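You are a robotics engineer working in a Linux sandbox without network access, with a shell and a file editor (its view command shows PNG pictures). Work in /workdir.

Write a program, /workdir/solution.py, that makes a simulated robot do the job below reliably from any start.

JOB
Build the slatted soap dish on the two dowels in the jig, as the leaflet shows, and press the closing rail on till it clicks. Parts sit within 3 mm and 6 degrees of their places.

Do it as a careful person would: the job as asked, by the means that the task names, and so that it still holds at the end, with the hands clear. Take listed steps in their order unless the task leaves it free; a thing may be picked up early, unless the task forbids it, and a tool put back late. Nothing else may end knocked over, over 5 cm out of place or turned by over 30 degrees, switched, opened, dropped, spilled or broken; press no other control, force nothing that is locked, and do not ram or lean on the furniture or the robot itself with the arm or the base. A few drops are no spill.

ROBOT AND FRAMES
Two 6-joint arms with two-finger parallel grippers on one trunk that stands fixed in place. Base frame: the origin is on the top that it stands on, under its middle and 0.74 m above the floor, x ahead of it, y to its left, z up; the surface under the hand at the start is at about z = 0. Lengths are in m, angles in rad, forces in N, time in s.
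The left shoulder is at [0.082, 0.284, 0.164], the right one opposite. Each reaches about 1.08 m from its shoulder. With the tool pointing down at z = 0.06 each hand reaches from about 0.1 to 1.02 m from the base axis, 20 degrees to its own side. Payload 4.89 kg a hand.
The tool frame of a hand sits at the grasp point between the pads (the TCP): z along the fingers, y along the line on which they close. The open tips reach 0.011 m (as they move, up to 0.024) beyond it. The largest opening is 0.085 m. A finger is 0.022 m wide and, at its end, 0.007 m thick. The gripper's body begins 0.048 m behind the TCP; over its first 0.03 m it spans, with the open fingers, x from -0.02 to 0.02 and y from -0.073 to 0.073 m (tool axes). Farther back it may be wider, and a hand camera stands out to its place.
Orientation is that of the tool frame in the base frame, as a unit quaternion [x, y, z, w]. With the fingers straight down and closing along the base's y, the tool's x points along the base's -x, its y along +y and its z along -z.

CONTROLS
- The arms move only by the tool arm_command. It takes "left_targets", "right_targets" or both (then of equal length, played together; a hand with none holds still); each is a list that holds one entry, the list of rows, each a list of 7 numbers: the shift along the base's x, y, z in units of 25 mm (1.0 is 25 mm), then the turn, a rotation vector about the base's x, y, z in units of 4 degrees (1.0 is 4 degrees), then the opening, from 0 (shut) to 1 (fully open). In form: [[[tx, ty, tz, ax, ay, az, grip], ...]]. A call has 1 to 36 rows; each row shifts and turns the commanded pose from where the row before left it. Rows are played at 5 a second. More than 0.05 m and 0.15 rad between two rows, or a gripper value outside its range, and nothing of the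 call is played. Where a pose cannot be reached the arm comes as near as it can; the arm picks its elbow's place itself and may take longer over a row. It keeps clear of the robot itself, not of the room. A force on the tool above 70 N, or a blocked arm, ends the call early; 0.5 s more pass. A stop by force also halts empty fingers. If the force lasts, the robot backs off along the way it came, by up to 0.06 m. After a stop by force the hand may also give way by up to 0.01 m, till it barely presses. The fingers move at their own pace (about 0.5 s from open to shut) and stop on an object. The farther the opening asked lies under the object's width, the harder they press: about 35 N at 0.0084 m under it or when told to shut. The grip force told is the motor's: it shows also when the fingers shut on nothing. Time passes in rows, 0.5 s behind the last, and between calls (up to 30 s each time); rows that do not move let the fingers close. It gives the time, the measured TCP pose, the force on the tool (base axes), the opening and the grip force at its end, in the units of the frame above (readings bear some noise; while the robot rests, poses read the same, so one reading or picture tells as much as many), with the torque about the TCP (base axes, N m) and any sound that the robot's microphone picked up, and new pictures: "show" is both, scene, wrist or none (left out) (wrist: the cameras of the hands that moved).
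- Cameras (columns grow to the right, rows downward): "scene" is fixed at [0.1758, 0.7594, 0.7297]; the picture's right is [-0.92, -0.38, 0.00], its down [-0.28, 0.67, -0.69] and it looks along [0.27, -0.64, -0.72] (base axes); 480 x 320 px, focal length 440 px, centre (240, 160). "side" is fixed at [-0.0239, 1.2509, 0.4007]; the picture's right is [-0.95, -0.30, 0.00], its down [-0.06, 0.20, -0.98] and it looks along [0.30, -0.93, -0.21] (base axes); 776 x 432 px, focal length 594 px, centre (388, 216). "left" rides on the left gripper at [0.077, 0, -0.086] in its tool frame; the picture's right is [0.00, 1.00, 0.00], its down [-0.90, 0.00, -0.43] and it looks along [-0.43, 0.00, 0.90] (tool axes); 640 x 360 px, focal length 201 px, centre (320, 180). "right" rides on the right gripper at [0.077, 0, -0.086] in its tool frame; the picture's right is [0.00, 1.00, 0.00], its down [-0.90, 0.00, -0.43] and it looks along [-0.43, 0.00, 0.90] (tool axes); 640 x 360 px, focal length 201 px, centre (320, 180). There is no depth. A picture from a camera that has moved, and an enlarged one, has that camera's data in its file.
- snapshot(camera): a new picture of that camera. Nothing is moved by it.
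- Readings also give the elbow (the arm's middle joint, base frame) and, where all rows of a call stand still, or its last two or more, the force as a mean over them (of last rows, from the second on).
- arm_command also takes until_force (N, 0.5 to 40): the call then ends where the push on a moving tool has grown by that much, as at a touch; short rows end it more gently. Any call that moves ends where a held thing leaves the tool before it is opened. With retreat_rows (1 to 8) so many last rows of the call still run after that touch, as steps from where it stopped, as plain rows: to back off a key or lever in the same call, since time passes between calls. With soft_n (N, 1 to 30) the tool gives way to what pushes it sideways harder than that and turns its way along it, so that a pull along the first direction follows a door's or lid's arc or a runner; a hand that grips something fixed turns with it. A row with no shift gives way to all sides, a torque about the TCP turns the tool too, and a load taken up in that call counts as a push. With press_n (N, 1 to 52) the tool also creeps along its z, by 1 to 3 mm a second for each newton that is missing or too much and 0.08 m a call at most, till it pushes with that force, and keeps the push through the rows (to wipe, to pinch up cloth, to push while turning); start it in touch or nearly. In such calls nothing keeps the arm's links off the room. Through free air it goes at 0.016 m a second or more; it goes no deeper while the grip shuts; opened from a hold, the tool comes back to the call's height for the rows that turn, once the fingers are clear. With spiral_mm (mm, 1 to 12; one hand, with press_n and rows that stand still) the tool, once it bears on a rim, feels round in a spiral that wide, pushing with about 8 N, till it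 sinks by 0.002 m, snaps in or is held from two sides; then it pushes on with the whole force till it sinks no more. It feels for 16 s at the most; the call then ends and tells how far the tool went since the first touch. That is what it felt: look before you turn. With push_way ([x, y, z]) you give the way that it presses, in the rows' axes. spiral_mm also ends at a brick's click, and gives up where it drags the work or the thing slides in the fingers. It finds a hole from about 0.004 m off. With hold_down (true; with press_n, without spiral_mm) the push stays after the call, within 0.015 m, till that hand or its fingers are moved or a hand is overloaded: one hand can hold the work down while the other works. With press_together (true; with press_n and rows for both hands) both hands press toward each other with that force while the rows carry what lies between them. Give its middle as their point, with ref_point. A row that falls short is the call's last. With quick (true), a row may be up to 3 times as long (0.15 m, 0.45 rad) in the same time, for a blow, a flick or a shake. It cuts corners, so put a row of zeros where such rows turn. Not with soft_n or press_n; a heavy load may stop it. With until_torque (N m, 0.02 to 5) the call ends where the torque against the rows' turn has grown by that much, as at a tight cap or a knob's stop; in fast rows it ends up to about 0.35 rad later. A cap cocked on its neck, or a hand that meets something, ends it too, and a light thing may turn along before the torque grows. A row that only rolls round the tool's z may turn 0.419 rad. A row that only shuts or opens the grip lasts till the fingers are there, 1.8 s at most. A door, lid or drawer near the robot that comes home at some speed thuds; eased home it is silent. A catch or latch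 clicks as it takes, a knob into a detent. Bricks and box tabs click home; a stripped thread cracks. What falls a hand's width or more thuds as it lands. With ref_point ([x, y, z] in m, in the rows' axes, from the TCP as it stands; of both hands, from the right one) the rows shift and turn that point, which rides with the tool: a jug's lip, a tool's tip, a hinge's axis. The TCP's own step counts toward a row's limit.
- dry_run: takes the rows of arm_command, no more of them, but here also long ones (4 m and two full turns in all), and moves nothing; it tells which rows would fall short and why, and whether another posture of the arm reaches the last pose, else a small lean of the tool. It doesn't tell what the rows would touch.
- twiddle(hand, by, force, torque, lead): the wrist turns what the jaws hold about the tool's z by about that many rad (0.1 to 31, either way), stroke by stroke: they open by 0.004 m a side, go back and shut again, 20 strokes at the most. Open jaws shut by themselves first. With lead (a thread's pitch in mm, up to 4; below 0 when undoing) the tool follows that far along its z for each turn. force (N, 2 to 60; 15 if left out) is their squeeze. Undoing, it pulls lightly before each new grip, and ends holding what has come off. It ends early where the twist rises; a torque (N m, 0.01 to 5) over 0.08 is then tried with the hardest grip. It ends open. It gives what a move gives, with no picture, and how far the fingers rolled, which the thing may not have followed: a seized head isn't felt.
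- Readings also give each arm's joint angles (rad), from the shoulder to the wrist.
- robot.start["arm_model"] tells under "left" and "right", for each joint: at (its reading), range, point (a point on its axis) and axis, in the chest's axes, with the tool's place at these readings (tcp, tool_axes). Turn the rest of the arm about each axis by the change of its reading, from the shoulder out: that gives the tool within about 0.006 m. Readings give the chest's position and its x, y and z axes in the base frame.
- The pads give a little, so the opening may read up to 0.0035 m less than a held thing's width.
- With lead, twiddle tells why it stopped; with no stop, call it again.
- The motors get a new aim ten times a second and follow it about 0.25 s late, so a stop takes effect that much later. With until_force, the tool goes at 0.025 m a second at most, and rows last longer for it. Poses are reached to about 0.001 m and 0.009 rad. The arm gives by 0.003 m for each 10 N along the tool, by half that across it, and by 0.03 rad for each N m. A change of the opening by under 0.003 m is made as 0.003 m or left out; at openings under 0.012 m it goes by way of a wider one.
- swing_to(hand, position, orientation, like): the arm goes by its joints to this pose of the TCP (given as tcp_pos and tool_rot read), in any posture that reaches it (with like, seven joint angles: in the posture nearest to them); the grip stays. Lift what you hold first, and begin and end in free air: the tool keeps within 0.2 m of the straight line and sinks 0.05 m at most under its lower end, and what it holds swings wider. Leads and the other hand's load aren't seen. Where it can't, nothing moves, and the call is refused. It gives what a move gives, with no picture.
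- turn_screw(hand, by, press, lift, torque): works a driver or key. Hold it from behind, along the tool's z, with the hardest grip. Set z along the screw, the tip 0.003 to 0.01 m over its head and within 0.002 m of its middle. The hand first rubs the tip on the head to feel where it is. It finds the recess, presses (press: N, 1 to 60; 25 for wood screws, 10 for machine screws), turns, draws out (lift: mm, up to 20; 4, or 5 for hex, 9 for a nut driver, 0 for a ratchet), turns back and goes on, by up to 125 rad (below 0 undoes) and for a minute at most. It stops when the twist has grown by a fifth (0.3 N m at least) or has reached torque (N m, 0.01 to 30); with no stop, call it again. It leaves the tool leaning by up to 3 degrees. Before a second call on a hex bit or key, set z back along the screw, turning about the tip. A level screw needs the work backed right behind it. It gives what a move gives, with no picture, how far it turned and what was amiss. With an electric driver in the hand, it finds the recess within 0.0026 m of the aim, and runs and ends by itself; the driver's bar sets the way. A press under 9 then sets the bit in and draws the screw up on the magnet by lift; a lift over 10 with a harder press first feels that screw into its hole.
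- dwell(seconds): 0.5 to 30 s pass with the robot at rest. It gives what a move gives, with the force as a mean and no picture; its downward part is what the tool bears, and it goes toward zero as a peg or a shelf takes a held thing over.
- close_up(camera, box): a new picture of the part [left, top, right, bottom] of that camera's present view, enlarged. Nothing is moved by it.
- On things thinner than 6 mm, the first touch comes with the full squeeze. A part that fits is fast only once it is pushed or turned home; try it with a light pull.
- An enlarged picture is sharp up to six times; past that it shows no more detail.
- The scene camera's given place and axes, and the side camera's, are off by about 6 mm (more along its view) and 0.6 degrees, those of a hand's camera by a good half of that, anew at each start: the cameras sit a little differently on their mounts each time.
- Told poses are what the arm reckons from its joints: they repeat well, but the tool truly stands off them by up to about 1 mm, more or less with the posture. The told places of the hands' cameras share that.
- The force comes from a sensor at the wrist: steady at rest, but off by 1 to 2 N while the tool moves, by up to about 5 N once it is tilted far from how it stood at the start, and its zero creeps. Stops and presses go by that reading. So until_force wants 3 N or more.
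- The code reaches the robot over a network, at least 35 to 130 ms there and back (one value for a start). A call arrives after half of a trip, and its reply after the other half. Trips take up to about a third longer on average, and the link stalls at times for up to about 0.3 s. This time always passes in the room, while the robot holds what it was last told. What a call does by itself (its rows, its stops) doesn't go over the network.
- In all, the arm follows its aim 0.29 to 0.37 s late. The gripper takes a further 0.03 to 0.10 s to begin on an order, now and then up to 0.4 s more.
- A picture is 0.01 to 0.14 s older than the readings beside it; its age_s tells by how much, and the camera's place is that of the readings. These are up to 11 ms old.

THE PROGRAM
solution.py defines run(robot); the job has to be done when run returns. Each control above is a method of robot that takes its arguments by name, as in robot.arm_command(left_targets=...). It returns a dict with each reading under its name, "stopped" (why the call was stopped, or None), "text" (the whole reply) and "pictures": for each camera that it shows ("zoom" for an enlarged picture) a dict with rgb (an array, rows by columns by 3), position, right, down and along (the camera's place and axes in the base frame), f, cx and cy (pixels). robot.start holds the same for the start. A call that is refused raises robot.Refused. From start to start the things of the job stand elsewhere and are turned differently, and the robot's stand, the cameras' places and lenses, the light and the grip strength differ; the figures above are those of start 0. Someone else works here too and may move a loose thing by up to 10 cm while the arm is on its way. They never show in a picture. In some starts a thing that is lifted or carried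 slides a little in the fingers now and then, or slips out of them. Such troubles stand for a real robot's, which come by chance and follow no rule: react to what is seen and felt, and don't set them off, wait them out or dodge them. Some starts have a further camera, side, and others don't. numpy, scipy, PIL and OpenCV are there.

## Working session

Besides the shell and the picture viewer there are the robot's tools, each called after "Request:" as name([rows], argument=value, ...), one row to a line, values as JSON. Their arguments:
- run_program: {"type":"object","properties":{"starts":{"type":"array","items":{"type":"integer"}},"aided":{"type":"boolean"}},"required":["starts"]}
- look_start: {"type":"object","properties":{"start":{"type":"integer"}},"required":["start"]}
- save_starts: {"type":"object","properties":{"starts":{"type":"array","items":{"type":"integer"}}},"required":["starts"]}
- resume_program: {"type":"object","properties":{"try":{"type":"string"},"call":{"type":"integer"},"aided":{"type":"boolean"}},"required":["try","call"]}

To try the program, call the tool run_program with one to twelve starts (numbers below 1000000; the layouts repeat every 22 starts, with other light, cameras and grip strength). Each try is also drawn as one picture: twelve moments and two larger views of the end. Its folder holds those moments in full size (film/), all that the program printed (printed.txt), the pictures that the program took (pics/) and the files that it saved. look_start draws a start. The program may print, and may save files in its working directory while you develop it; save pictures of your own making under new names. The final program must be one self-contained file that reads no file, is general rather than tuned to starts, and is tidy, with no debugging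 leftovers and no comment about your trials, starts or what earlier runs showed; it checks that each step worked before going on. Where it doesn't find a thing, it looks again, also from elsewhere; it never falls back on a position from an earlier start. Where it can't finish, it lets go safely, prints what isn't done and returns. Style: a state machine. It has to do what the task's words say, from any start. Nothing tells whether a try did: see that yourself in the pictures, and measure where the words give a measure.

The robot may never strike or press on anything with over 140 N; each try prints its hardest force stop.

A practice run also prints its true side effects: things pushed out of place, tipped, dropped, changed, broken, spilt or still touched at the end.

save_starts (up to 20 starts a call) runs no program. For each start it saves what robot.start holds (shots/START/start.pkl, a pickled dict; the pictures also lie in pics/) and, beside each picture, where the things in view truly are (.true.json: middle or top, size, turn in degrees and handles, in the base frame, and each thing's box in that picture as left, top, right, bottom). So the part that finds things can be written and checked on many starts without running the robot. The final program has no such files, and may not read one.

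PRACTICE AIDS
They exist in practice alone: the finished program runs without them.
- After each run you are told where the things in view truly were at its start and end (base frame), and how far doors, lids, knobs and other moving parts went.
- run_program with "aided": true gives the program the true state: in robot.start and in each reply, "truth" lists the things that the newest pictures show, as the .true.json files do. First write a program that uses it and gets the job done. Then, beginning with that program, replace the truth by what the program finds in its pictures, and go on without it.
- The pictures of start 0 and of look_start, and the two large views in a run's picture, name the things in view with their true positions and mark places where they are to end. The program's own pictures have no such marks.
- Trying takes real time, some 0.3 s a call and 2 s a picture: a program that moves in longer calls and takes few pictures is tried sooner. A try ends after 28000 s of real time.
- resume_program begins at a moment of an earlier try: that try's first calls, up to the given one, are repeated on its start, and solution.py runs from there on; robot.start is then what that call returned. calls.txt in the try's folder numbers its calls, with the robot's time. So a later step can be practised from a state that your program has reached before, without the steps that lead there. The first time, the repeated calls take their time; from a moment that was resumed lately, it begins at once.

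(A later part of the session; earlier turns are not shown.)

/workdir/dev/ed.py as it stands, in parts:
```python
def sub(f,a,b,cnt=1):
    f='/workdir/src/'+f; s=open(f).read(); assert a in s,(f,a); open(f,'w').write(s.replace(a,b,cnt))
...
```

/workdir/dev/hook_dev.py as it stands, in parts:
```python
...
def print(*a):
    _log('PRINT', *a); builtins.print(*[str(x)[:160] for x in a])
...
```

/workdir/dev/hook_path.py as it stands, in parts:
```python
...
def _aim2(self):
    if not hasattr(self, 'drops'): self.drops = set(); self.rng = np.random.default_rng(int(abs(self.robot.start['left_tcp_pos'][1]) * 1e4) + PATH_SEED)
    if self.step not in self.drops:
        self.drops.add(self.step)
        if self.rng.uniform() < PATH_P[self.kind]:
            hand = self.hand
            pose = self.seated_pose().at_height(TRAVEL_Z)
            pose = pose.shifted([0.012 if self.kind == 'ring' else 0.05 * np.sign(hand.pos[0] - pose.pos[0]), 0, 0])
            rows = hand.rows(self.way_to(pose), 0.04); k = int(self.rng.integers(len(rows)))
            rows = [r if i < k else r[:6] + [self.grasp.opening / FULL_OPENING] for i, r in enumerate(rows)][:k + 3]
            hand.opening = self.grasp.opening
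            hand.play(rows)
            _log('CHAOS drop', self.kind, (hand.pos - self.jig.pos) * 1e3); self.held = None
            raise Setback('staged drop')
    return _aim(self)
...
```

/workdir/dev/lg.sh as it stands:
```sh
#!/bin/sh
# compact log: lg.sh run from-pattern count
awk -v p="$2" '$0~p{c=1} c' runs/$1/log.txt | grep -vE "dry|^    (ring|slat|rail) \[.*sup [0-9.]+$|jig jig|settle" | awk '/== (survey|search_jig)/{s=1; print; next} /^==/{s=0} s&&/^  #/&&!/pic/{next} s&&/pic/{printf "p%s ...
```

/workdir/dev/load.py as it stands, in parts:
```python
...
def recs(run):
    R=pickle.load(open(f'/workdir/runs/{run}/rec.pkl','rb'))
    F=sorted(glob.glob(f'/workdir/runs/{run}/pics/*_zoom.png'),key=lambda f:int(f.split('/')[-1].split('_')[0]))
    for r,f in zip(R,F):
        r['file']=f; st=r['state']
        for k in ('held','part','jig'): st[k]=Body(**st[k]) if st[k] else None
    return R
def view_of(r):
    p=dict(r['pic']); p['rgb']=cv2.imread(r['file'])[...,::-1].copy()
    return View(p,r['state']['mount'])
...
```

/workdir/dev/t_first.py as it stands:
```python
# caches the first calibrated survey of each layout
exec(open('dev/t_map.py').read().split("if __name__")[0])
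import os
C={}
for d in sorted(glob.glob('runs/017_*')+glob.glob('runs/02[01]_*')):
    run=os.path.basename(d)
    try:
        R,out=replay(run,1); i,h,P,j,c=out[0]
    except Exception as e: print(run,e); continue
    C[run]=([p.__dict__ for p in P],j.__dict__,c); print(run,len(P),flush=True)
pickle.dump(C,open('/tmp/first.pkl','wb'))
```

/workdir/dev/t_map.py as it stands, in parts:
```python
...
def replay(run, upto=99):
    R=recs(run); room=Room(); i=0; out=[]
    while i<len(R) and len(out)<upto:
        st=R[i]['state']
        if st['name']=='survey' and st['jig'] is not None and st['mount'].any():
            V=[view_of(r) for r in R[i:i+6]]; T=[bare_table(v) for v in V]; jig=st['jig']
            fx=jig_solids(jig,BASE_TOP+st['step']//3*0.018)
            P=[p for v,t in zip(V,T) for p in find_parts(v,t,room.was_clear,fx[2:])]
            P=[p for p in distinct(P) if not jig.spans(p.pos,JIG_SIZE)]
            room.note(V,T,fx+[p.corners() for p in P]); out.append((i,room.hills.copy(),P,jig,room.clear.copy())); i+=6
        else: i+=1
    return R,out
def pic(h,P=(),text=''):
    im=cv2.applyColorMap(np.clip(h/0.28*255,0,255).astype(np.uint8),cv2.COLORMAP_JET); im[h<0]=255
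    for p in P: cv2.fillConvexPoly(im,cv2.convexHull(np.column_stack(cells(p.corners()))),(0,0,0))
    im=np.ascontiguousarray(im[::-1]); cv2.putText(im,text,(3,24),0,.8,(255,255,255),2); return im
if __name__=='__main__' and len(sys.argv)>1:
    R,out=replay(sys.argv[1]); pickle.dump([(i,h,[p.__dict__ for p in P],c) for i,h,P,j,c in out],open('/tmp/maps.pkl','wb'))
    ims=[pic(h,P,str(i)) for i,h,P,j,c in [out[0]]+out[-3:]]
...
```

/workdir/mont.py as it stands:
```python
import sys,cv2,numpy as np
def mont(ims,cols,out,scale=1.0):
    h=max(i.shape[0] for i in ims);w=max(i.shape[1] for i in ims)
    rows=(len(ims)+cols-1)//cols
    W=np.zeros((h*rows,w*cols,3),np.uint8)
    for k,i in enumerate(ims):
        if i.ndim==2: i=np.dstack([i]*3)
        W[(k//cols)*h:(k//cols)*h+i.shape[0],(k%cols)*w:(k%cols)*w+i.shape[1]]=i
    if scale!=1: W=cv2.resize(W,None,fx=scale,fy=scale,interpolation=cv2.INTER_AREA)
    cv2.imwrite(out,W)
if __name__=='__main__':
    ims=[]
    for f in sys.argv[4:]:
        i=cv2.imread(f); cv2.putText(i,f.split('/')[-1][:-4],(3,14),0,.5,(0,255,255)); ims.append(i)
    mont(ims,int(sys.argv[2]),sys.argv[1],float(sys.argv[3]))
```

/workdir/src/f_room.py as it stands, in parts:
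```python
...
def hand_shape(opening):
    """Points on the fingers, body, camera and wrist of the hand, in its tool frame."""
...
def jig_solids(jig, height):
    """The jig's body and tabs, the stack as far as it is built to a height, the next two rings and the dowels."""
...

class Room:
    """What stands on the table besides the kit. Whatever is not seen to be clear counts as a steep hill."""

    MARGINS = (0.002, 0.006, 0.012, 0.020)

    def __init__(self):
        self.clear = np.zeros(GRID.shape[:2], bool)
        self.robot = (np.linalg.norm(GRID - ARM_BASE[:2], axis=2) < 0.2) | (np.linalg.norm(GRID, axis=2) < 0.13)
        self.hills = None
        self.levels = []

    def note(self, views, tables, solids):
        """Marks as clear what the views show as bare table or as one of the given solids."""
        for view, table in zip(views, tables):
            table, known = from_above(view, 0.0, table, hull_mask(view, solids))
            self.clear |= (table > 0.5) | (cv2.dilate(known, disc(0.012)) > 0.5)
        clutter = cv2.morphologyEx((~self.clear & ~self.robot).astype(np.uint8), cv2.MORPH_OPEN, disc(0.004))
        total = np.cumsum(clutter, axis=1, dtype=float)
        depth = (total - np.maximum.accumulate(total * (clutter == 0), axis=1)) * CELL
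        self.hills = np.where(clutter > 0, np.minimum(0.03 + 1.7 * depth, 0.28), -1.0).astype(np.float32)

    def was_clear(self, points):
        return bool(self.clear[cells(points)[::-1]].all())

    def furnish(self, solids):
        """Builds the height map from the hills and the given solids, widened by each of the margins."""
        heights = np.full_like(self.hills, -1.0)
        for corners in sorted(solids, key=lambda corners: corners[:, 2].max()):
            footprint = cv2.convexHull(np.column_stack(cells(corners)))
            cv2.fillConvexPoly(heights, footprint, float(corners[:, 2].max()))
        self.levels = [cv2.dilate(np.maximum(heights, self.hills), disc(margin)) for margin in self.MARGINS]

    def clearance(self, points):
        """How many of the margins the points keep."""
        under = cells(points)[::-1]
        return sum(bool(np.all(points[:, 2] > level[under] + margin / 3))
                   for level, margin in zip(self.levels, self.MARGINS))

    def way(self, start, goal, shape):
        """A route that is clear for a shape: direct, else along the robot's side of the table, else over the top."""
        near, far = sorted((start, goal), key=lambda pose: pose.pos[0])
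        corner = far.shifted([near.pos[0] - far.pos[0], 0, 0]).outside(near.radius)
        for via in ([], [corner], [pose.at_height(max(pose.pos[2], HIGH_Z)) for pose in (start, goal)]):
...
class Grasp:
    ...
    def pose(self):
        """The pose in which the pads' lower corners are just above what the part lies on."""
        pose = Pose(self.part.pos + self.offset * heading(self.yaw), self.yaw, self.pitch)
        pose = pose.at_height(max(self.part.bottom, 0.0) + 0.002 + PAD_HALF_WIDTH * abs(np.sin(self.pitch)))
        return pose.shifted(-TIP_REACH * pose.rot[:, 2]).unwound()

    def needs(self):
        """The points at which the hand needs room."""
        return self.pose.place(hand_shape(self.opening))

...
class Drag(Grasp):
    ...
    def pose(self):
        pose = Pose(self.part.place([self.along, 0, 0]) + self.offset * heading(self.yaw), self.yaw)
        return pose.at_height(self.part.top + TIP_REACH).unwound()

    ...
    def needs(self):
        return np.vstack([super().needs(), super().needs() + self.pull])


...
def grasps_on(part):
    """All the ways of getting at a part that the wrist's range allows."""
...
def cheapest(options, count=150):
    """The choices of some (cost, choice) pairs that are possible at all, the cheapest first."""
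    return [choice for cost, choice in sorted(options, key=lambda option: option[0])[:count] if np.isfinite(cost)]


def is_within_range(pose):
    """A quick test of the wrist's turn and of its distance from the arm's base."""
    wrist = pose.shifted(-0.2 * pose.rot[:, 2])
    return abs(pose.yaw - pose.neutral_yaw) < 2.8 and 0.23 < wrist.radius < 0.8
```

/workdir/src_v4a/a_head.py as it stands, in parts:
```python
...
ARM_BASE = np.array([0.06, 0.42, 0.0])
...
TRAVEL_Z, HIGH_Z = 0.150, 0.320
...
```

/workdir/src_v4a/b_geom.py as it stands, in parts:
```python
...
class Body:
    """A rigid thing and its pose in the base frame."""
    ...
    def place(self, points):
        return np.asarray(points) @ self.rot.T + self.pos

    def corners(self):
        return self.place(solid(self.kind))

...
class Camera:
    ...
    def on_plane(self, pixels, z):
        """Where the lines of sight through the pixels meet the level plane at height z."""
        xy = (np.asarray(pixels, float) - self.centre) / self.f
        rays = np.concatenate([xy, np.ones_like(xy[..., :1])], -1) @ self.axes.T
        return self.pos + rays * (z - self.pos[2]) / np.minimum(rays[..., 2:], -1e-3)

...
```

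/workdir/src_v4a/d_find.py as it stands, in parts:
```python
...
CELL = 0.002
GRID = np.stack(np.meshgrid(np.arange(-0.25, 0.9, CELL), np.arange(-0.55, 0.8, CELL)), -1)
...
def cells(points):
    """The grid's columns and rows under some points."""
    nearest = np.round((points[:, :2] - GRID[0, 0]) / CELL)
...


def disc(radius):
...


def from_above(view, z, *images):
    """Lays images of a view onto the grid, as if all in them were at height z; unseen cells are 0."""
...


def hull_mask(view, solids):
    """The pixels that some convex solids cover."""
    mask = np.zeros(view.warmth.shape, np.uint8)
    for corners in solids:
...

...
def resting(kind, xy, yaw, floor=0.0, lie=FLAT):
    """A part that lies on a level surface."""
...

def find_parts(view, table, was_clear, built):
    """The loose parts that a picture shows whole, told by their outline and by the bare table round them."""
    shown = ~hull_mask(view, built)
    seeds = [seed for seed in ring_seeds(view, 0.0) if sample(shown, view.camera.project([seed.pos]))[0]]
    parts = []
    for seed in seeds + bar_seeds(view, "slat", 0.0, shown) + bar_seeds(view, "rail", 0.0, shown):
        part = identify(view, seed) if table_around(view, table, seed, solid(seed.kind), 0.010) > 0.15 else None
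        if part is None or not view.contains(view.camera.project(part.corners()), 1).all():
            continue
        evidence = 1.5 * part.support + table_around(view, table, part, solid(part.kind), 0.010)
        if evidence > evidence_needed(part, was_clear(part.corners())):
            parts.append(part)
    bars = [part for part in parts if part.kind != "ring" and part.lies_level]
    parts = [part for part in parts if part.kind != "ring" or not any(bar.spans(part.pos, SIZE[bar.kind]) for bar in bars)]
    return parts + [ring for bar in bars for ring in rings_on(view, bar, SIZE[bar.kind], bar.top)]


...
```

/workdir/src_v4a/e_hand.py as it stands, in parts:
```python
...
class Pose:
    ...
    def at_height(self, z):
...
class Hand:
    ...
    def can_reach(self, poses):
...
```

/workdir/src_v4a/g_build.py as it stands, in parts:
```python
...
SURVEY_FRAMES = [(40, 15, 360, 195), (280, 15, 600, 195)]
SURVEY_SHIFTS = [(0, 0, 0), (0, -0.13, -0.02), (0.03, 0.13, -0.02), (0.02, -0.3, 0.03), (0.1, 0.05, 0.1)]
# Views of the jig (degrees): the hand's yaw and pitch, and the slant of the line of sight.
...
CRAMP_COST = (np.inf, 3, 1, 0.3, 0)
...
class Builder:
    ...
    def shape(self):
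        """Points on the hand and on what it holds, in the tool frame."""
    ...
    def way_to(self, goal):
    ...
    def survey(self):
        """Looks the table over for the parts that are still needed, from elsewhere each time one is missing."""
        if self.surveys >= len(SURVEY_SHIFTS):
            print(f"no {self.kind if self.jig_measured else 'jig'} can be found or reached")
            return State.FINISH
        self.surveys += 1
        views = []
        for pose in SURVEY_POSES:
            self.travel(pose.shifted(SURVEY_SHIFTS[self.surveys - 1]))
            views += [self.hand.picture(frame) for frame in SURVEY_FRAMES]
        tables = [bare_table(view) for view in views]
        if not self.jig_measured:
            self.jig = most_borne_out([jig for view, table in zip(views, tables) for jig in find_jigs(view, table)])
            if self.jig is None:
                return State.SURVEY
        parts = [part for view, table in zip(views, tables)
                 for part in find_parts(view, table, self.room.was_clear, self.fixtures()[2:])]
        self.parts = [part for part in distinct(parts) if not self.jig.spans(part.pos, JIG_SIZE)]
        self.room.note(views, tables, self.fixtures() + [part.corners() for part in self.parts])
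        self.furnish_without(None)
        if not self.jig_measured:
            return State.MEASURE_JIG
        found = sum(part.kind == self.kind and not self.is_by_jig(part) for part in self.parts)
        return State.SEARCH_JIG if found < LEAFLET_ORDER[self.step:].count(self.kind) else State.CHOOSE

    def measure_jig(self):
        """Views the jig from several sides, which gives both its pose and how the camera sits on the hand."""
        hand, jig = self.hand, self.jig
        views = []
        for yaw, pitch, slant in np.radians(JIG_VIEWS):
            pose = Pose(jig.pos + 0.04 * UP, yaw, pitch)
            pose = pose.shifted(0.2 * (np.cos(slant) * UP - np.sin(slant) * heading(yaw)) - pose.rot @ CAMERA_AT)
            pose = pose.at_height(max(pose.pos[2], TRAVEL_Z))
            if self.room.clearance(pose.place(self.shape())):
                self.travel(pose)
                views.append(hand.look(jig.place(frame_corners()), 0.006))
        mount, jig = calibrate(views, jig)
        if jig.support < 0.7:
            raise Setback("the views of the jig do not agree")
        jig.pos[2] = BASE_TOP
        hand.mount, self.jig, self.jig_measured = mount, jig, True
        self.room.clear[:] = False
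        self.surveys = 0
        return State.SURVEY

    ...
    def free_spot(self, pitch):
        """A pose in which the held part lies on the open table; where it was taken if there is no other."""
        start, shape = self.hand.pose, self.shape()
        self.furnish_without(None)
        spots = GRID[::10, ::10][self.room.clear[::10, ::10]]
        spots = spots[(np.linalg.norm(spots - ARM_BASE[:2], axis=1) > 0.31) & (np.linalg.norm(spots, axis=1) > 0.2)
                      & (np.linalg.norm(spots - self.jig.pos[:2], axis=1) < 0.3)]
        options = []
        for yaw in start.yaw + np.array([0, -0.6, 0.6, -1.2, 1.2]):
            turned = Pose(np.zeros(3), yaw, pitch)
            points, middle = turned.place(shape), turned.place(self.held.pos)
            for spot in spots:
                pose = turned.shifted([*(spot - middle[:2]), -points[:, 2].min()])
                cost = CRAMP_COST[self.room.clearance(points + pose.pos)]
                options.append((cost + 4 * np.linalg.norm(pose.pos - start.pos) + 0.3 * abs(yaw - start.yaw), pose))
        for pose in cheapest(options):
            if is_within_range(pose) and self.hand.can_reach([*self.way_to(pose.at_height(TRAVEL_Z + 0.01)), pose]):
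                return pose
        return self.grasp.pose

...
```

```bash
cd /workdir; cat > /tmp/e.py <<'EOF'
exec(open('/workdir/dev/ed.py').read())
s=open('/workdir/src/f_room.py').read()
a=s.index('class Room:'); b=s.index('    def furnish(self, solids):')
new='''class Room:
    """What stands on the table besides the kit.

    Whatever is not seen to be clear counts as a hill that rises away from the robot as steeply
    as a leaflet on its stand does, as far as no line of sight to the table passes through it.
    """

    MARGINS = (0.002, 0.006, 0.012, 0.020)
    LAYER, LAYERS = 0.02, 15

    def __init__(self):
        self.free = np.zeros((self.LAYERS, *GRID.shape[:2]), bool)
        self.robot = (np.linalg.norm(GRID - ARM_BASE[:2], axis=2) < 0.2) | (np.linalg.norm(GRID, axis=2) < 0.13)
        self.hills = None
        self.levels = []

    def note(self, views, tables, solids):
        """Marks as free the lines of sight to bare table, and to the given solids and their shadows."""
        for view, table in zip(views, tables):
            known = cv2.dilate(hull_mask(view, solids).astype(np.uint8), disc(0.022)) > 0
            for layer, free in enumerate(self.free):
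                free |= from_above(view, layer * self.LAYER, table | known)[0] > 0.5
        clutter = cv2.morphologyEx((~self.free[0] & ~self.robot).astype(np.uint8), cv2.MORPH_OPEN, disc(0.004)) > 0
        total = np.cumsum(clutter, axis=1)
        depth = (total - np.maximum.accumulate(total * ~clutter, axis=1)) * CELL
        self.hills = np.where(clutter, np.minimum(0.03 + 1.7 * depth, 0.28), -1.0).astype(np.float32)
        for layer in range(self.LAYERS - 1, 0, -1):
            z = layer * self.LAYER
            self.hills[self.free[layer] & (self.hills > z) & (self.hills < z + 1.01 * self.LAYER)] = z

    def is_clear(self, points):
        """Which points are on or over table that was seen to be clear."""
        return self.free[0][cells(points)[::-1]]

'''
open('/workdir/src/f_room.py','w').write(s[:a]+new+s[b:])
sub('d_find.py','was_clear(part.corners())):','is_clear(part.corners()).all()):')
sub('d_find.py','def find_parts(view, table, was_clear, built):','def find_parts(view, table, is_clear, built):')
sub('g_build.py','self.room.was_clear,','self.room.is_clear,')
sub('g_build.py','self.room.clear[:] = False','self.room.free[:] = False')
sub('g_build.py','''        spots = GRID[::10, ::10][self.room.clear[::10, ::10]]
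        spots = spots[(np.linalg.norm(spots - ARM_BASE[:2], axis=1) > 0.31) & (np.linalg.norm(spots, axis=1) > 0.2)
                      & (np.linalg.norm(spots - self.jig.pos[:2], axis=1) < 0.3)]
''','''        spots = GRID[::10, ::10].reshape(-1, 2)
        spots = spots[self.room.is_clear(spots) & (np.linalg.norm(spots - self.jig.pos[:2], axis=1) < 0.3)
                      & (np.linalg.norm(spots - ARM_BASE[:2], axis=1) > 0.31) & (np.linalg.norm(spots, axis=1) > 0.2)]
''')
sub('g_build.py','''        for pose in cheapest(options):
            if is_within_range(pose) and self.hand.can_reach([*self.way_to(pose.at_height(TRAVEL_Z + 0.01)), pose]):
                return pose
''','''        for pose in filter(is_within_range, cheapest(options, 400)):
            part = resting(self.kind, pose.place(self.held.pos), replace(self.held, rot=pose.rot @ self.held.rot).yaw)
            is_open = any(self.room.clearance(grasp.needs()) > 2 for grasp in grasps_on(part) if grasp.is_square)
            if is_open and self.hand.can_reach([*self.way_to(pose.at_height(TRAVEL_Z + 0.01)), pose]):
                return pose
''')
sub('g_build.py','(0.02, -0.3, 0.03), (0.1, 0.05, 0.1)]','(0.02, -0.3, 0.03), (0, 0.05, 0.1)]')
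EOF
python3 /tmp/e.py; sed -i 's/room.was_clear/room.is_clear/; s/room.clear.copy()/room.free.copy()/' dev/t_map.py; grep -ln "was_clear\|room.clear\b" dev/*.py
sed -i "s/sorted(glob.glob('runs\/017_\*')+glob.glob('runs\/02\[01\]_\*'))/sorted(glob.glob('runs\/02[01]_*'))/; s/C\[run\]=(\[p.__dict__ for p in P\],j.__dict__,c)/C[run]=([p.__dict__ for p in P],j.__dict__,h)/" dev/t_first.py
time python3 dev/t_first.py >/dev/null
cat > dev/t_cost.py <<'EOF'
exec(open('dev/t_map.py').read().split("if __name__")[0])
C=pickle.load(open('/tmp/first.pkl','rb')); ims=[]
for run,(P,j,h) in C.items():
    P=[Body(**p) for p in P]; j=Body(**j); room=Room(); room.hills=h; out=[]
    ims.append(pic(h,P,run))
    for p in P:
        room.furnish(jig_solids(j,0.092)+[o.corners() for o in P if o is not p and (o.kind!='ring' or p.kind!='ring')])
        G=sorted(grasps_on(p),key=lambda g:g.awkwardness); best=(np.inf,None)
        for g in G:
            if g.awkwardness>best[0]: break
            cost=g.awkwardness+CRAMP_COST[room.clearance(g.needs())]
            if cost<best[0]: best=(cost,g)
        out.append(best)
    print(run[-3:],len(P),'; '.join(f"{p.kind} {p.pos[0]*1e3:.0f},{p.pos[1]*1e3:.0f} {b[0]:.1f} "+(f"({b[1].yaw:.1f},{b[1].pitch},{b[1].offset})" if b[1] else '') for p,b in zip(P,out) if b[0]>0.9 and (p.kind=='ring' or p.pos[0]>0.33)),flush=True)
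mont([ims[k] for k in (0,4,8,13)],4,'/tmp/m.png',.6)
EOF
time python3 dev/t_cost.py
```

```text
dev/t_cost.py
dev/t_rep.py
110 15 ring 389,-171 6.6 (4.2,-0.3,0.0055)
111 15 slat 459,147 1.0 (1.4,0,0.0)
112 15 ring 341,-157 4.8 (4.5,-0.15,0.0)
113 15 slat 472,450 1.0 (4.9,0,0.0)
115 15 ring 442,-179 inf 
123 15 
125 15 ring 236,-8 3.0 (0.3,0,0.0); rail 366,65 3.0 (1.5,0,0.0); slat 418,103 1.0 (1.6,0,0.0)
126 15 ring 270,57 1.0 (0.0,0,0.0)
127 15 rail 408,98 7.8 (4.6,0.5,0.04)
128 15 ring 383,146 3.0 (3.1,0,0.0)
129 14 ring 274,55 1.0 (0.0,0,0.0)
130 15 ring 225,2 3.0 (0.0,0,0.0)
131 15 ring 416,112 1.0 (2.4,0,0.0); ring 398,163 1.0 (3.4,0,0.0); rail 409,17 1.0 (1.2,0,0.0)
136 15 ring 322,-207 4.5 (3.7,-0.15,0.0); rail 377,173 6.1 (1.9,0,0.055)
real	2m4.225s
user	1m52.506s
sys	0m17.524s

real	0m25.296s
user	0m25.162s
sys	0m0.325s
```

View /tmp/m.png

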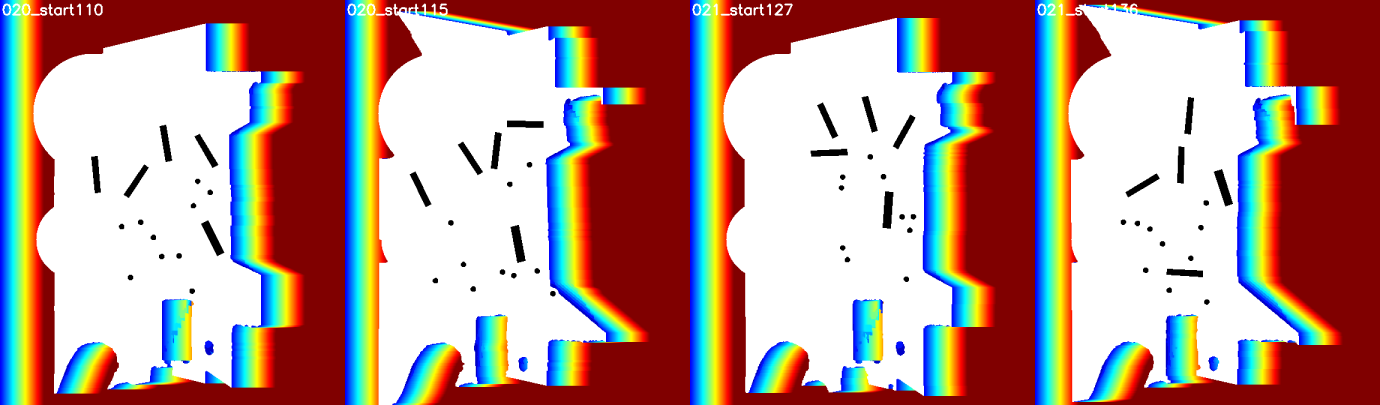

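```bash
cd /workdir; cat > /tmp/e.py <<'EOF'
exec(open('/workdir/dev/ed.py').read())
s=open('/workdir/src/f_room.py').read()
a=s.index('class Room:'); b=s.index('    def furnish(self, solids):')
new='''class Room:
    """What stands on the table besides the kit.

    Whatever is not seen to be clear counts as a steep hill. Where it is deep enough to be a
    leaflet on its stand, it counts as a ramp with sheer sides that rises away from the robot.
    """

    MARGINS = (0.002, 0.006, 0.012, 0.020)

    def __init__(self):
        self.clear = np.zeros(GRID.shape[:2], bool)
        self.robot = (np.linalg.norm(GRID - ARM_BASE[:2], axis=2) < 0.2) | (np.linalg.norm(GRID, axis=2) < 0.13)
        self.hills = None
        self.levels = []

    def note(self, views, tables, solids):
        """Marks as clear what the views show as bare table or as one of the given solids."""
        for view, table in zip(views, tables):
            table, known = from_above(view, 0.0, table, hull_mask(view, solids))
            self.clear |= (table > 0.5) | (cv2.dilate(known, disc(0.012)) > 0.5)
        clutter = cv2.morphologyEx((~self.clear & ~self.robot).astype(np.uint8), cv2.MORPH_OPEN, disc(0.004))
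        is_deep = cv2.morphologyEx(clutter, cv2.MORPH_OPEN, np.ones((1, round(0.15 / CELL)))) > 0
        run = np.cumsum(is_deep, axis=1)
        run -= np.maximum.accumulate(run * ~is_deep, axis=1)
        depth = np.maximum(cv2.distanceTransform(clutter, cv2.DIST_L2, 3), run) * CELL
        self.hills = np.where(clutter > 0, np.minimum(0.03 + 1.7 * depth, 0.28), -1.0).astype(np.float32)

    def is_clear(self, points):
        """Which points are on or over table that was seen to be clear."""
        return self.clear[cells(points)[::-1]]

'''
open('/workdir/src/f_room.py','w').write(s[:a]+new+s[b:])
sub('g_build.py','self.room.free[:] = False','self.room.clear[:] = False')
EOF
python3 /tmp/e.py; sed -i 's/room.free.copy()/room.clear.copy()/' dev/t_map.py; sed -i 's/room.was_clear/room.is_clear/' dev/t_rep.py
(python3 dev/t_first.py >/dev/null; python3 dev/t_cost.py) > /tmp/cost.txt 2>&1 &
cat > dev/t_115.py <<'EOF'
exec(open('dev/t_map.py').read().split("if __name__")[0])
R,out=replay(sys.argv[1]); ims=[]; vs=[]
for i,h,P,j,c in out:
    room=Room(); room.hills=h
    txt=[]
    for p in P:
        if p.kind=='ring' and p.pos[0]>0.42:
            room.furnish(jig_solids(j,0.092)+[o.corners() for o in P if o is not p])
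            best=min(((g.awkwardness+CRAMP_COST[room.clearance(g.needs())],g) for g in grasps_on(p)),key=lambda t:t[0]); g=best[1]
            txt.append(f"{p.pos[0]*1e3:.0f},{p.pos[1]*1e3:.0f} {best[0]:.1f} ({g.yaw:.1f},{g.pitch},{g.offset})")
    print(i,np.round(R[i]['read']['left_tcp_pos'],2),len(P),txt,flush=True)
    ims.append(pic(h,P,str(i)))
pickle.dump([o[0] for o in out],open('/tmp/idx.pkl','wb'))
mont(ims[-8:],4,'/tmp/m3.png',.55)
EOF
python3 dev/t_115.py 023_start115; wait; cat /tmp/cost.txt
```

```text
14 [0.34 0.12 0.31] 15 ['443,-179 inf (0.0,0,0.0)']
39 [0.34 0.12 0.31] 11 ['443,-179 inf (0.0,0,0.0)']
53 [0.34 0.12 0.31] 10 ['443,-180 inf (0.0,0,0.0)']
74 [0.33 0.12 0.31] 7 ['443,-179 inf (0.0,0,0.0)']
105 [0.34 0.12 0.31] 2 ['443,-174 inf (0.0,0,0.0)']
112 [ 0.34 -0.01  0.29] 2 ['449,-169 inf (0.0,0,0.0)']
120 [0.36 0.25 0.29] 1 []
128 [ 0.35 -0.18  0.34] 1 []
136 [0.44 0.17 0.41] 3 ['599,-163 7.1 (2.9,0,0.0)']
110 15 
111 15 slat 459,147 1.0 (1.4,0,0.0)
112 15 
113 15 slat 472,450 1.0 (4.9,0,0.0)
115 15 ring 442,-179 inf 
123 15 
125 15 ring 236,-8 3.0 (0.3,0,0.0); rail 366,65 3.0 (1.5,0,0.0); slat 418,103 1.0 (1.6,0,0.0)
126 15 ring 270,57 1.0 (0.0,0,0.0)
127 15 rail 408,98 7.8 (4.6,0.5,0.04)
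128 15 ring 383,146 3.0 (3.1,0,0.0)
129 14 ring 274,55 1.0 (0.0,0,0.0)
130 15 ring 225,2 3.0 (0.0,0,0.0)
131 15 ring 416,112 1.0 (2.4,0,0.0); ring 398,163 1.0 (3.4,0,0.0); rail 409,17 1.0 (1.2,0,0.0)
136 15 rail 377,173 6.1 (1.9,0,0.055)
```

```bash
cd /workdir; python3 - <<'EOF'
import json,glob
for f in sorted(glob.glob('shots/5/pics/*.true.json'))[:4]:
    d=json.load(open(f)); 
    items=d if isinstance(d,list) else d.get('things',d)
    for t in items:
        s=json.dumps(t)
        if 'leaflet' in s or 'instr' in s or '0.44' in s: print(f[-22:],s[:420])
EOF
cat > dev/t_x.py <<'EOF'
exec(open('dev/t_map.py').read().split("if __name__")[0])
R,out=replay('023_start115',6); pickle.dump([(i,h,[p.__dict__ for p in P],j.__dict__,c) for i,h,P,j,c in out],open('/tmp/maps.pkl','wb'))
ims=[]
for i,h,P,j,c in (out[0],out[5]):
    im=pic(h,[p for p in P]); H=im.shape[0]
    cx,cy=int((0.443+.25)/CELL),H-1-int((-0.179+.55)/CELL)
    ims.append(cv2.resize(im[cy-45:cy+45,cx-45:cx+45],None,fx=4,fy=4,interpolation=0))
for k in (18,116): ims.append(cv2.imread(R[k]['file'])[:360,:640])
mont(ims[:2],2,'/tmp/a.png'); mont(ims[2:],2,'/tmp/b.png')
a=cv2.imread('/tmp/a.png'); b=cv2.imread('/tmp/b.png'); w=max(a.shape[1],b.shape[1])
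cv2.imwrite('/tmp/m.png',np.vstack([np.pad(x,((0,0),(0,w-x.shape[1]),(0,0))) for x in (a,b)]))
EOF
python3 dev/t_x.py; dev/lg.sh 020_start115 'choose\|set_down' 30 | tail -22
```

```text
ics/000_left.true.json {"name": "spacer ring", "centre": [0.442, -0.178, 0.005], "size": [0.016, 0.016, 0.01], "yaw": 53.0, "tilt": 0, "foot_top_z": [0.0, 0.01], "box": [84, 97, 97, 106]}
ics/000_left.true.json {"name": "leaflet", "centre": [0.521, 0.063, 0.133], "size": [0.42, 0.193, 0.265], "yaw": -88.0, "tilt": 0, "foot_top_z": [0.0, 0.265], "box": [0, 88, 323, 256]}
cs/000_right.true.json {"name": "spacer ring", "centre": [0.442, -0.178, 0.005], "size": [0.016, 0.016, 0.01], "yaw": 53.0, "tilt": 0, "foot_top_z": [0.0, 0.01], "box": [262, 51, 275, 64]}
cs/000_right.true.json {"name": "leaflet", "centre": [0.521, 0.063, 0.133], "size": [0.42, 0.193, 0.265], "yaw": -88.0, "tilt": 0, "foot_top_z": [0.0, 0.265], "box": [248, 37, 640, 283]}
cs/000_scene.true.json {"name": "spacer ring", "centre": [0.442, -0.178, 0.005], "size": [0.016, 0.016, 0.01], "yaw": 53.0, "tilt": 0, "foot_top_z": [0.0, 0.01], "box": [185, 76, 191, 83]}
cs/000_scene.true.json {"name": "leaflet", "centre": [0.521, 0.063, 0.133], "size": [0.42, 0.193, 0.265], "yaw": -88.0, "tilt": 0, "foot_top_z": [0.0, 0.265], "box": [55, 17, 191, 223]}
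ics/000_side.true.json {"name": "spacer ring", "centre": [0.442, -0.178, 0.005], "size": [0.016, 0.016, 0.01], "yaw": 53.0, "tilt": 0, "foot_top_z": [0.0, 0.01], "box": [452, 128, 458, 135]}
ics/000_side.true.json {"name": "leaflet", "centre": [0.521, 0.063, 0.133], "size": [0.42, 0.193, 0.265], "yaw": -88.0, "tilt": 0, "foot_top_z": [0.0, 0.265], "box": [258, 30, 447, 179]}
 #44 t78.2 l n=5 {'until_force': 6} [298.6 185.7 26. ] F [0.1, -0.3, 1.0] w 0.0297 
 #45 t79.5 l n=2 [298.6 185.7 26.1] F [0.4, -0.5, 1.3] w 0.0159 
 #46 pic 23
 held ring [ 0.19 0. 21.07] yaw 179.1 tilt 0.4 sup 1.00 -> seen ring [ 0.66 -0.08 21.07] yaw 179.1 tilt 0.4 sup 1.00
 #47 t81.2 l n=4 [298.6 185.5 150.1] F [0.3, 0.1, 0.4] w 0.0159 
== aim step 0 att 1
 #48 t82.7 l n=4 [240. 109.9 150.1] F [1.4, -0.3, 0.7] w 0.0159 
 #49 pic 24
 held ring [ 0.66 -0.08 21.07] yaw 179.1 tilt 0.4 sup 1.00 -> seen ring [ 0.69 -0.08 21.07] yaw 179.1 tilt 0.4 sup 1.00
== thread step 0 att 1
 #50 t83.8 l n=1 [228.6 110.3 150. ] F [0.8, 0.2, 1.1] w 0.0159 
 #51 t84.9 l n=2 [228.4 110. 141.9] F [-0.1, 0.5, 0.9] w 0.0159 
 #52 t89.7 l n=20 {'until_force': 3.5} [228.8 109.7 131.8] F [0.2, 0.3, 0.8] w 0.0159 
 #53 t93.0 l n=13 {'until_force': 8} [228.9 109.6 67. ] F [0.3, 0.0, 1.4] w 0.0159 
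 #54 t94.3 l n=2 [228.8 109.7 66.8] F [-0.1, 0.0, 0.8] w 0.0289 
 #55 t95.6 l n=3 [229.1 109.9 150.5] F [0.9, 0.0, 0.6] w 0.0289 
== inspect step 0 att 1
 #56 pic 25
 TINT 0.124
== choose step 1 att 0
 Grasp ring [363.81 249.38 5. ] yaw 3.8 tilt 0.0 sup 1.00 yaw 0 pitch 0.00 off 0.000
== approach step 1 att 1awk: warning: escape sequence `\|' treated as plain `|'
```

View /tmp/m.png

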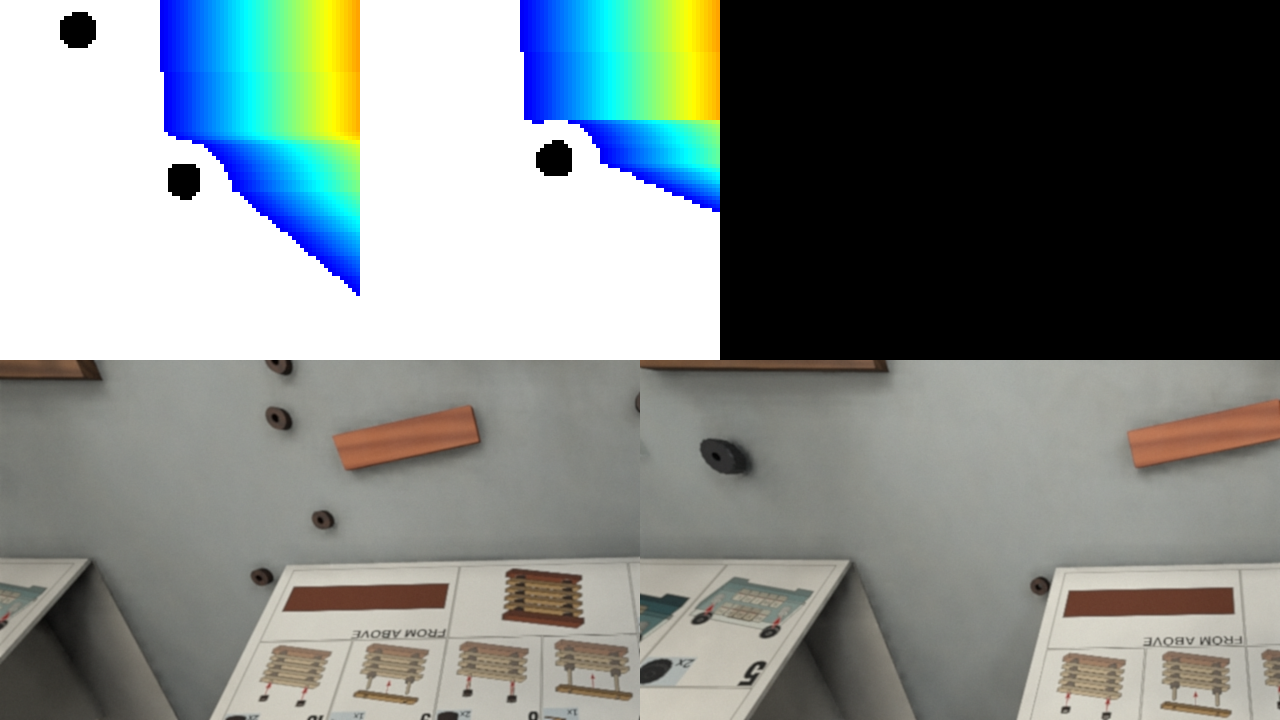

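```bash
cd /workdir; grep -A1 -n "== choose" runs/020_start115/log.txt | grep "44[0-9]\." ; cat > dev/t_x.py <<'EOF'
exec(open('dev/load.py').read())
M=pickle.load(open('/tmp/maps.pkl','rb')); i,h,P,j,c=M[0]; P=[Body(**p) for p in P]; j=Body(**j)
room=Room(); room.hills=h; p=[p for p in P if p.kind=='ring' and p.pos[0]>0.42][0]
room.furnish(jig_solids(j,0.092)+[o.corners() for o in P if o is not p])
out=[]
for g in grasps_on(p):
    pts=g.needs(); v=room.levels[0][cells(pts)[::-1]]+0.0007-pts[:,2]; k=v.argmax()
    out.append((v[k],g.yaw,g.pitch,g.offset,hand_shape(g.opening)[k]*1e3,pts[k]*1e3,(v>0).sum()))
for o in sorted(out,key=lambda o:o[-1])[:12]: print(f"{o[0]*1e3:.0f} yaw {np.degrees(o[1]):.0f} pitch {o[2]} off {o[3]}",np.round(o[4]),np.round(o[5]),o[6])
EOF
python3 dev/t_x.py
```

```text
565-    Grasp ring [ 442.22 -178.81    5.  ] yaw 11.0 tilt 0.0 sup 1.00 yaw 60 pitch 0.00 off 0.000
32 yaw 45 pitch -0.15 off 0.0 [-11.  18.  24.] [ 438. -159.    5.] 3
27 yaw 225 pitch 0.75 off -0.0055 [ 11. -18.  24.] [ 440. -157.   17.] 7
24 yaw 240 pitch 0.75 off -0.0055 [11. 22. 24.] [ 468. -178.   17.] 7
32 yaw 60 pitch -0.15 off 0.0 [-11. -22.  24.] [ 467. -180.    5.] 12
32 yaw 240 pitch 0.5 off -0.0055 [11. 22. 24.] [ 469. -177.   13.] 15
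38 yaw 210 pitch 0.75 off -0.0055 [ 11. -18.  24.] [ 446. -157.   17.] 17
35 yaw 225 pitch 0.5 off -0.0055 [ 11. -14.  24.] [ 443. -158.   13.] 17
36 yaw 45 pitch 0 off 0.0 [-11.  18.  24.] [ 438. -159.    2.] 19
35 yaw 255 pitch 0.5 off -0.0055 [11. 22. 24.] [ 468. -170.   13.] 21
42 yaw 30 pitch -0.15 off 0.0 [-11.  18.  24.] [ 443. -158.    5.] 22
36 yaw 60 pitch -0.3 off 0.0055 [-11. -22.  24.] [ 470. -176.    9.] 23
39 yaw 45 pitch -0.3 off 0.0055 [-11.  14.  24.] [ 444. -158.    9.] 24
```

View /tmp/m3.png

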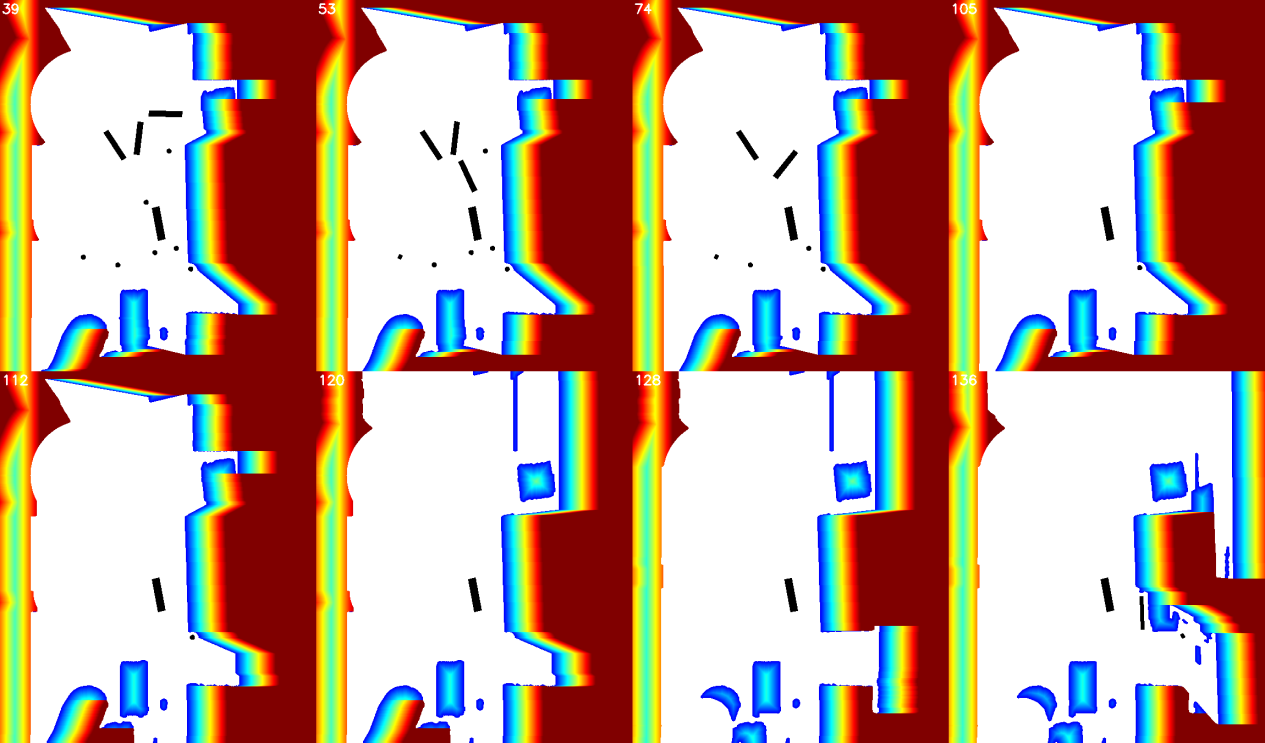

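```bash
cd /workdir; cat > dev/t_x.py <<'EOF'
exec(open('dev/load.py').read())
import os
def comps(view):
    level = np.log(cv2.GaussianBlur(view.rgb.mean(2), (0, 0), 1.0) + 0.1)
    smooth = (np.hypot(*np.gradient(level)) < 0.02) & (np.abs(cv2.GaussianBlur(view.warmth, (0, 0), 1.0)) < 0.035)
    smooth = cv2.morphologyEx(smooth.astype(np.uint8), cv2.MORPH_OPEN, np.ones((3, 3)))
    _, labels, stats, cen = cv2.connectedComponentsWithStats(smooth, connectivity=4)
    areas = stats[:, cv2.CC_STAT_AREA]
    br = np.bincount(labels.ravel(), view.rgb[..., 1].ravel()) / np.maximum(areas, 1)
    areas = np.where((np.abs(br - 1) < 0.4) & (np.arange(len(areas)) > 0), areas, 0)
    o=np.argsort(-areas)[:3]
    return [(areas[k]/labels.size,br[k],view.camera.on_plane(cen[k],0)[:2]) for k in o]
rows=[]
for d in sorted(glob.glob('runs/02[0-3]_*')+glob.glob('runs/019_*')):
    run=os.path.basename(d)
    try: R=recs(run)
    except Exception: continue
    for k,r in enumerate(R):
        if r['state']['name']=='survey':
            c=comps(view_of(r)); rows.append((c[1][0]/c[0][0],run,k,np.round(r['read']['left_tcp_pos'],2),c))
rows.sort(key=lambda r:-r[0]); print(len(rows),'min largest',sorted(r[4][0][0] for r in rows)[:8])
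for r in rows[:45]: print(f"{r[0]:.2f}",r[1],r[2],r[3],' | '.join(f"{a:.2f} b{b:.2f} {p}" for a,b,p in r[4][:2]))
EOF
time python3 dev/t_x.py
```

```text
1110 min largest [np.float64(0.2751996527777778), np.float64(0.29397569444444444), np.float64(0.3450564236111111), np.float64(0.35006944444444443), np.float64(0.35614149305555554), np.float64(0.35844184027777776), np.float64(0.3635112847222222), np.float64(0.36609375)]
0.92 019_start3 74 [ 0.36 -0.18  0.34] 0.29 b1.11 [ 0.07 -0.22] | 0.27 b0.90 [ 0.11 -0.7 ]
0.75 022_start127 141 [0.48 0.17 0.42] 0.51 b1.18 [0.31 0.34] | 0.38 b0.74 [0.33 0.72]
0.74 021_start127 117 [0.48 0.17 0.42] 0.52 b1.18 [0.31 0.33] | 0.38 b0.74 [0.33 0.72]
0.68 023_start115 141 [0.53 0.17 0.43] 0.40 b1.17 [0.43 0.47] | 0.27 b0.68 [0.67 0.64]
0.65 021_start127 101 [0.41 0.25 0.3 ] 0.58 b1.16 [0.28 0.37] | 0.38 b0.76 [0.29 0.68]
0.58 023_start5 164 [0.46 0.25 0.31] 0.40 b1.23 [0.39 0.36] | 0.23 b0.86 [0.38 0.62]
0.57 019_start12 91 [0.41 0.25 0.3 ] 0.59 b1.18 [0.28 0.37] | 0.33 b0.72 [0.28 0.67]
0.55 022_start127 143 [0.53 0.17 0.43] 0.35 b1.16 [0.45 0.36] | 0.19 b0.80 [0.45 0.68]
0.55 021_start127 119 [0.53 0.17 0.43] 0.36 b1.16 [0.45 0.35] | 0.20 b0.80 [0.45 0.68]
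0.54 021_start130 1 [0.33 0.12 0.31] 0.42 b1.23 [0.12 0.25] | 0.22 b0.60 [0.15 0.63]
0.46 021_start130 3 [0.38 0.12 0.32] 0.59 b1.14 [0.25 0.28] | 0.27 b0.68 [0.26 0.6 ]
0.45 021_start130 17 [0.38 0.12 0.32] 0.59 b1.14 [0.25 0.27] | 0.26 b0.68 [0.25 0.59]
0.42 019_start7 244 [0.46 0.25 0.31] 0.51 b1.12 [0.4  0.39] | 0.22 b0.75 [0.4  0.65]
0.42 019_start7 160 [0.46 0.25 0.31] 0.51 b1.12 [0.4  0.38] | 0.22 b0.75 [0.4  0.65]
0.42 019_start7 158 [0.41 0.25 0.3 ] 0.60 b1.17 [0.28 0.37] | 0.25 b0.72 [0.27 0.65]
0.41 019_start8 244 [0.48 0.17 0.42] 0.65 b1.08 [0.31 0.37] | 0.27 b0.66 [0.33 0.77]
0.41 022_start127 127 [0.46 0.25 0.31] 0.53 b1.10 [0.41 0.38] | 0.22 b0.75 [0.39 0.65]
0.41 021_start127 103 [0.46 0.25 0.31] 0.53 b1.10 [0.41 0.38] | 0.22 b0.75 [0.39 0.65]
0.40 019_start3 70 [0.41 0.25 0.3 ] 0.61 b1.13 [0.28 0.4 ] | 0.24 b0.66 [0.27 0.69]
0.39 019_start3 140 [0.41 0.25 0.3 ] 0.64 b1.12 [0.28 0.4 ] | 0.25 b0.65 [0.27 0.69]
0.39 019_start3 102 [0.41 0.25 0.3 ] 0.62 b1.13 [0.29 0.4 ] | 0.24 b0.67 [0.28 0.69]
0.39 019_start3 175 [0.41 0.25 0.3 ] 0.64 b1.11 [0.28 0.4 ] | 0.25 b0.65 [0.27 0.69]
0.38 019_start3 251 [0.41 0.25 0.3 ] 0.65 b1.11 [0.28 0.4 ] | 0.25 b0.66 [0.28 0.69]
0.38 019_start3 276 [0.41 0.25 0.3 ] 0.65 b1.11 [0.28 0.4 ] | 0.25 b0.65 [0.28 0.69]
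0.36 019_start7 242 [0.41 0.25 0.3 ] 0.59 b1.16 [0.28 0.37] | 0.21 b0.72 [0.27 0.64]
0.36 020_start123 15 [0.34 0.12 0.31] 0.45 b1.13 [0.14 0.27] | 0.16 b0.60 [0.15 0.65]
0.35 019_start12 93 [0.46 0.25 0.31] 0.54 b1.13 [0.4  0.37] | 0.19 b0.76 [0.39 0.64]
0.35 019_start7 240 [0.36 0.25 0.29] 0.40 b1.18 [0.18 0.35] | 0.14 b0.64 [0.2  0.65]
0.34 019_start7 156 [0.37 0.25 0.29] 0.39 b1.18 [0.18 0.35] | 0.14 b0.65 [0.2  0.64]
0.34 022_start127 3 [0.38 0.12 0.32] 0.61 b1.13 [0.24 0.3 ] | 0.21 b0.70 [0.26 0.62]
0.34 021_start127 17 [0.38 0.12 0.32] 0.61 b1.12 [0.24 0.3 ] | 0.21 b0.70 [0.26 0.63]
0.34 022_start127 17 [0.38 0.12 0.32] 0.61 b1.13 [0.24 0.3 ] | 0.20 b0.70 [0.26 0.63]
0.33 022_start127 28 [0.38 0.12 0.32] 0.61 b1.13 [0.24 0.3 ] | 0.20 b0.69 [0.26 0.63]
0.33 023_start127 3 [0.38 0.12 0.32] 0.61 b1.13 [0.24 0.3 ] | 0.20 b0.70 [0.26 0.62]
0.33 021_start127 3 [0.38 0.12 0.32] 0.61 b1.13 [0.24 0.3 ] | 0.20 b0.70 [0.26 0.62]
0.32 023_start127 17 [0.38 0.12 0.32] 0.61 b1.12 [0.24 0.3 ] | 0.20 b0.70 [0.26 0.63]
0.32 020_start112 17 [0.38 0.12 0.32] 0.62 b1.14 [0.24 0.31] | 0.20 b0.69 [0.26 0.63]
0.32 023_start5 79 [0.38 0.12 0.32] 0.59 b1.15 [0.25 0.28] | 0.19 b0.72 [0.24 0.58]
0.32 021_start131 17 [0.38 0.12 0.32] 0.63 b1.07 [0.23 0.31] | 0.20 b0.68 [0.25 0.63]
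0.32 022_start127 45 [0.38 0.12 0.32] 0.62 b1.12 [0.24 0.3 ] | 0.20 b0.71 [0.26 0.63]
0.32 022_start127 73 [0.38 0.12 0.32] 0.65 b1.12 [0.24 0.31] | 0.21 b0.69 [0.26 0.63]
0.32 021_start129 17 [0.38 0.12 0.32] 0.62 b1.06 [0.24 0.31] | 0.20 b0.73 [0.26 0.63]
0.32 021_start127 46 [0.38 0.12 0.32] 0.64 b1.11 [0.24 0.3 ] | 0.20 b0.70 [0.26 0.63]
0.32 021_start131 3 [0.38 0.12 0.32] 0.63 b1.07 [0.24 0.31] | 0.20 b0.69 [0.26 0.62]
0.31 019_start8 228 [0.41 0.25 0.3 ] 0.71 b1.06 [0.27 0.42] | 0.22 b0.70 [0.29 0.73]
real	0m43.791s
user	0m43.010s
sys	0m2.209s
```

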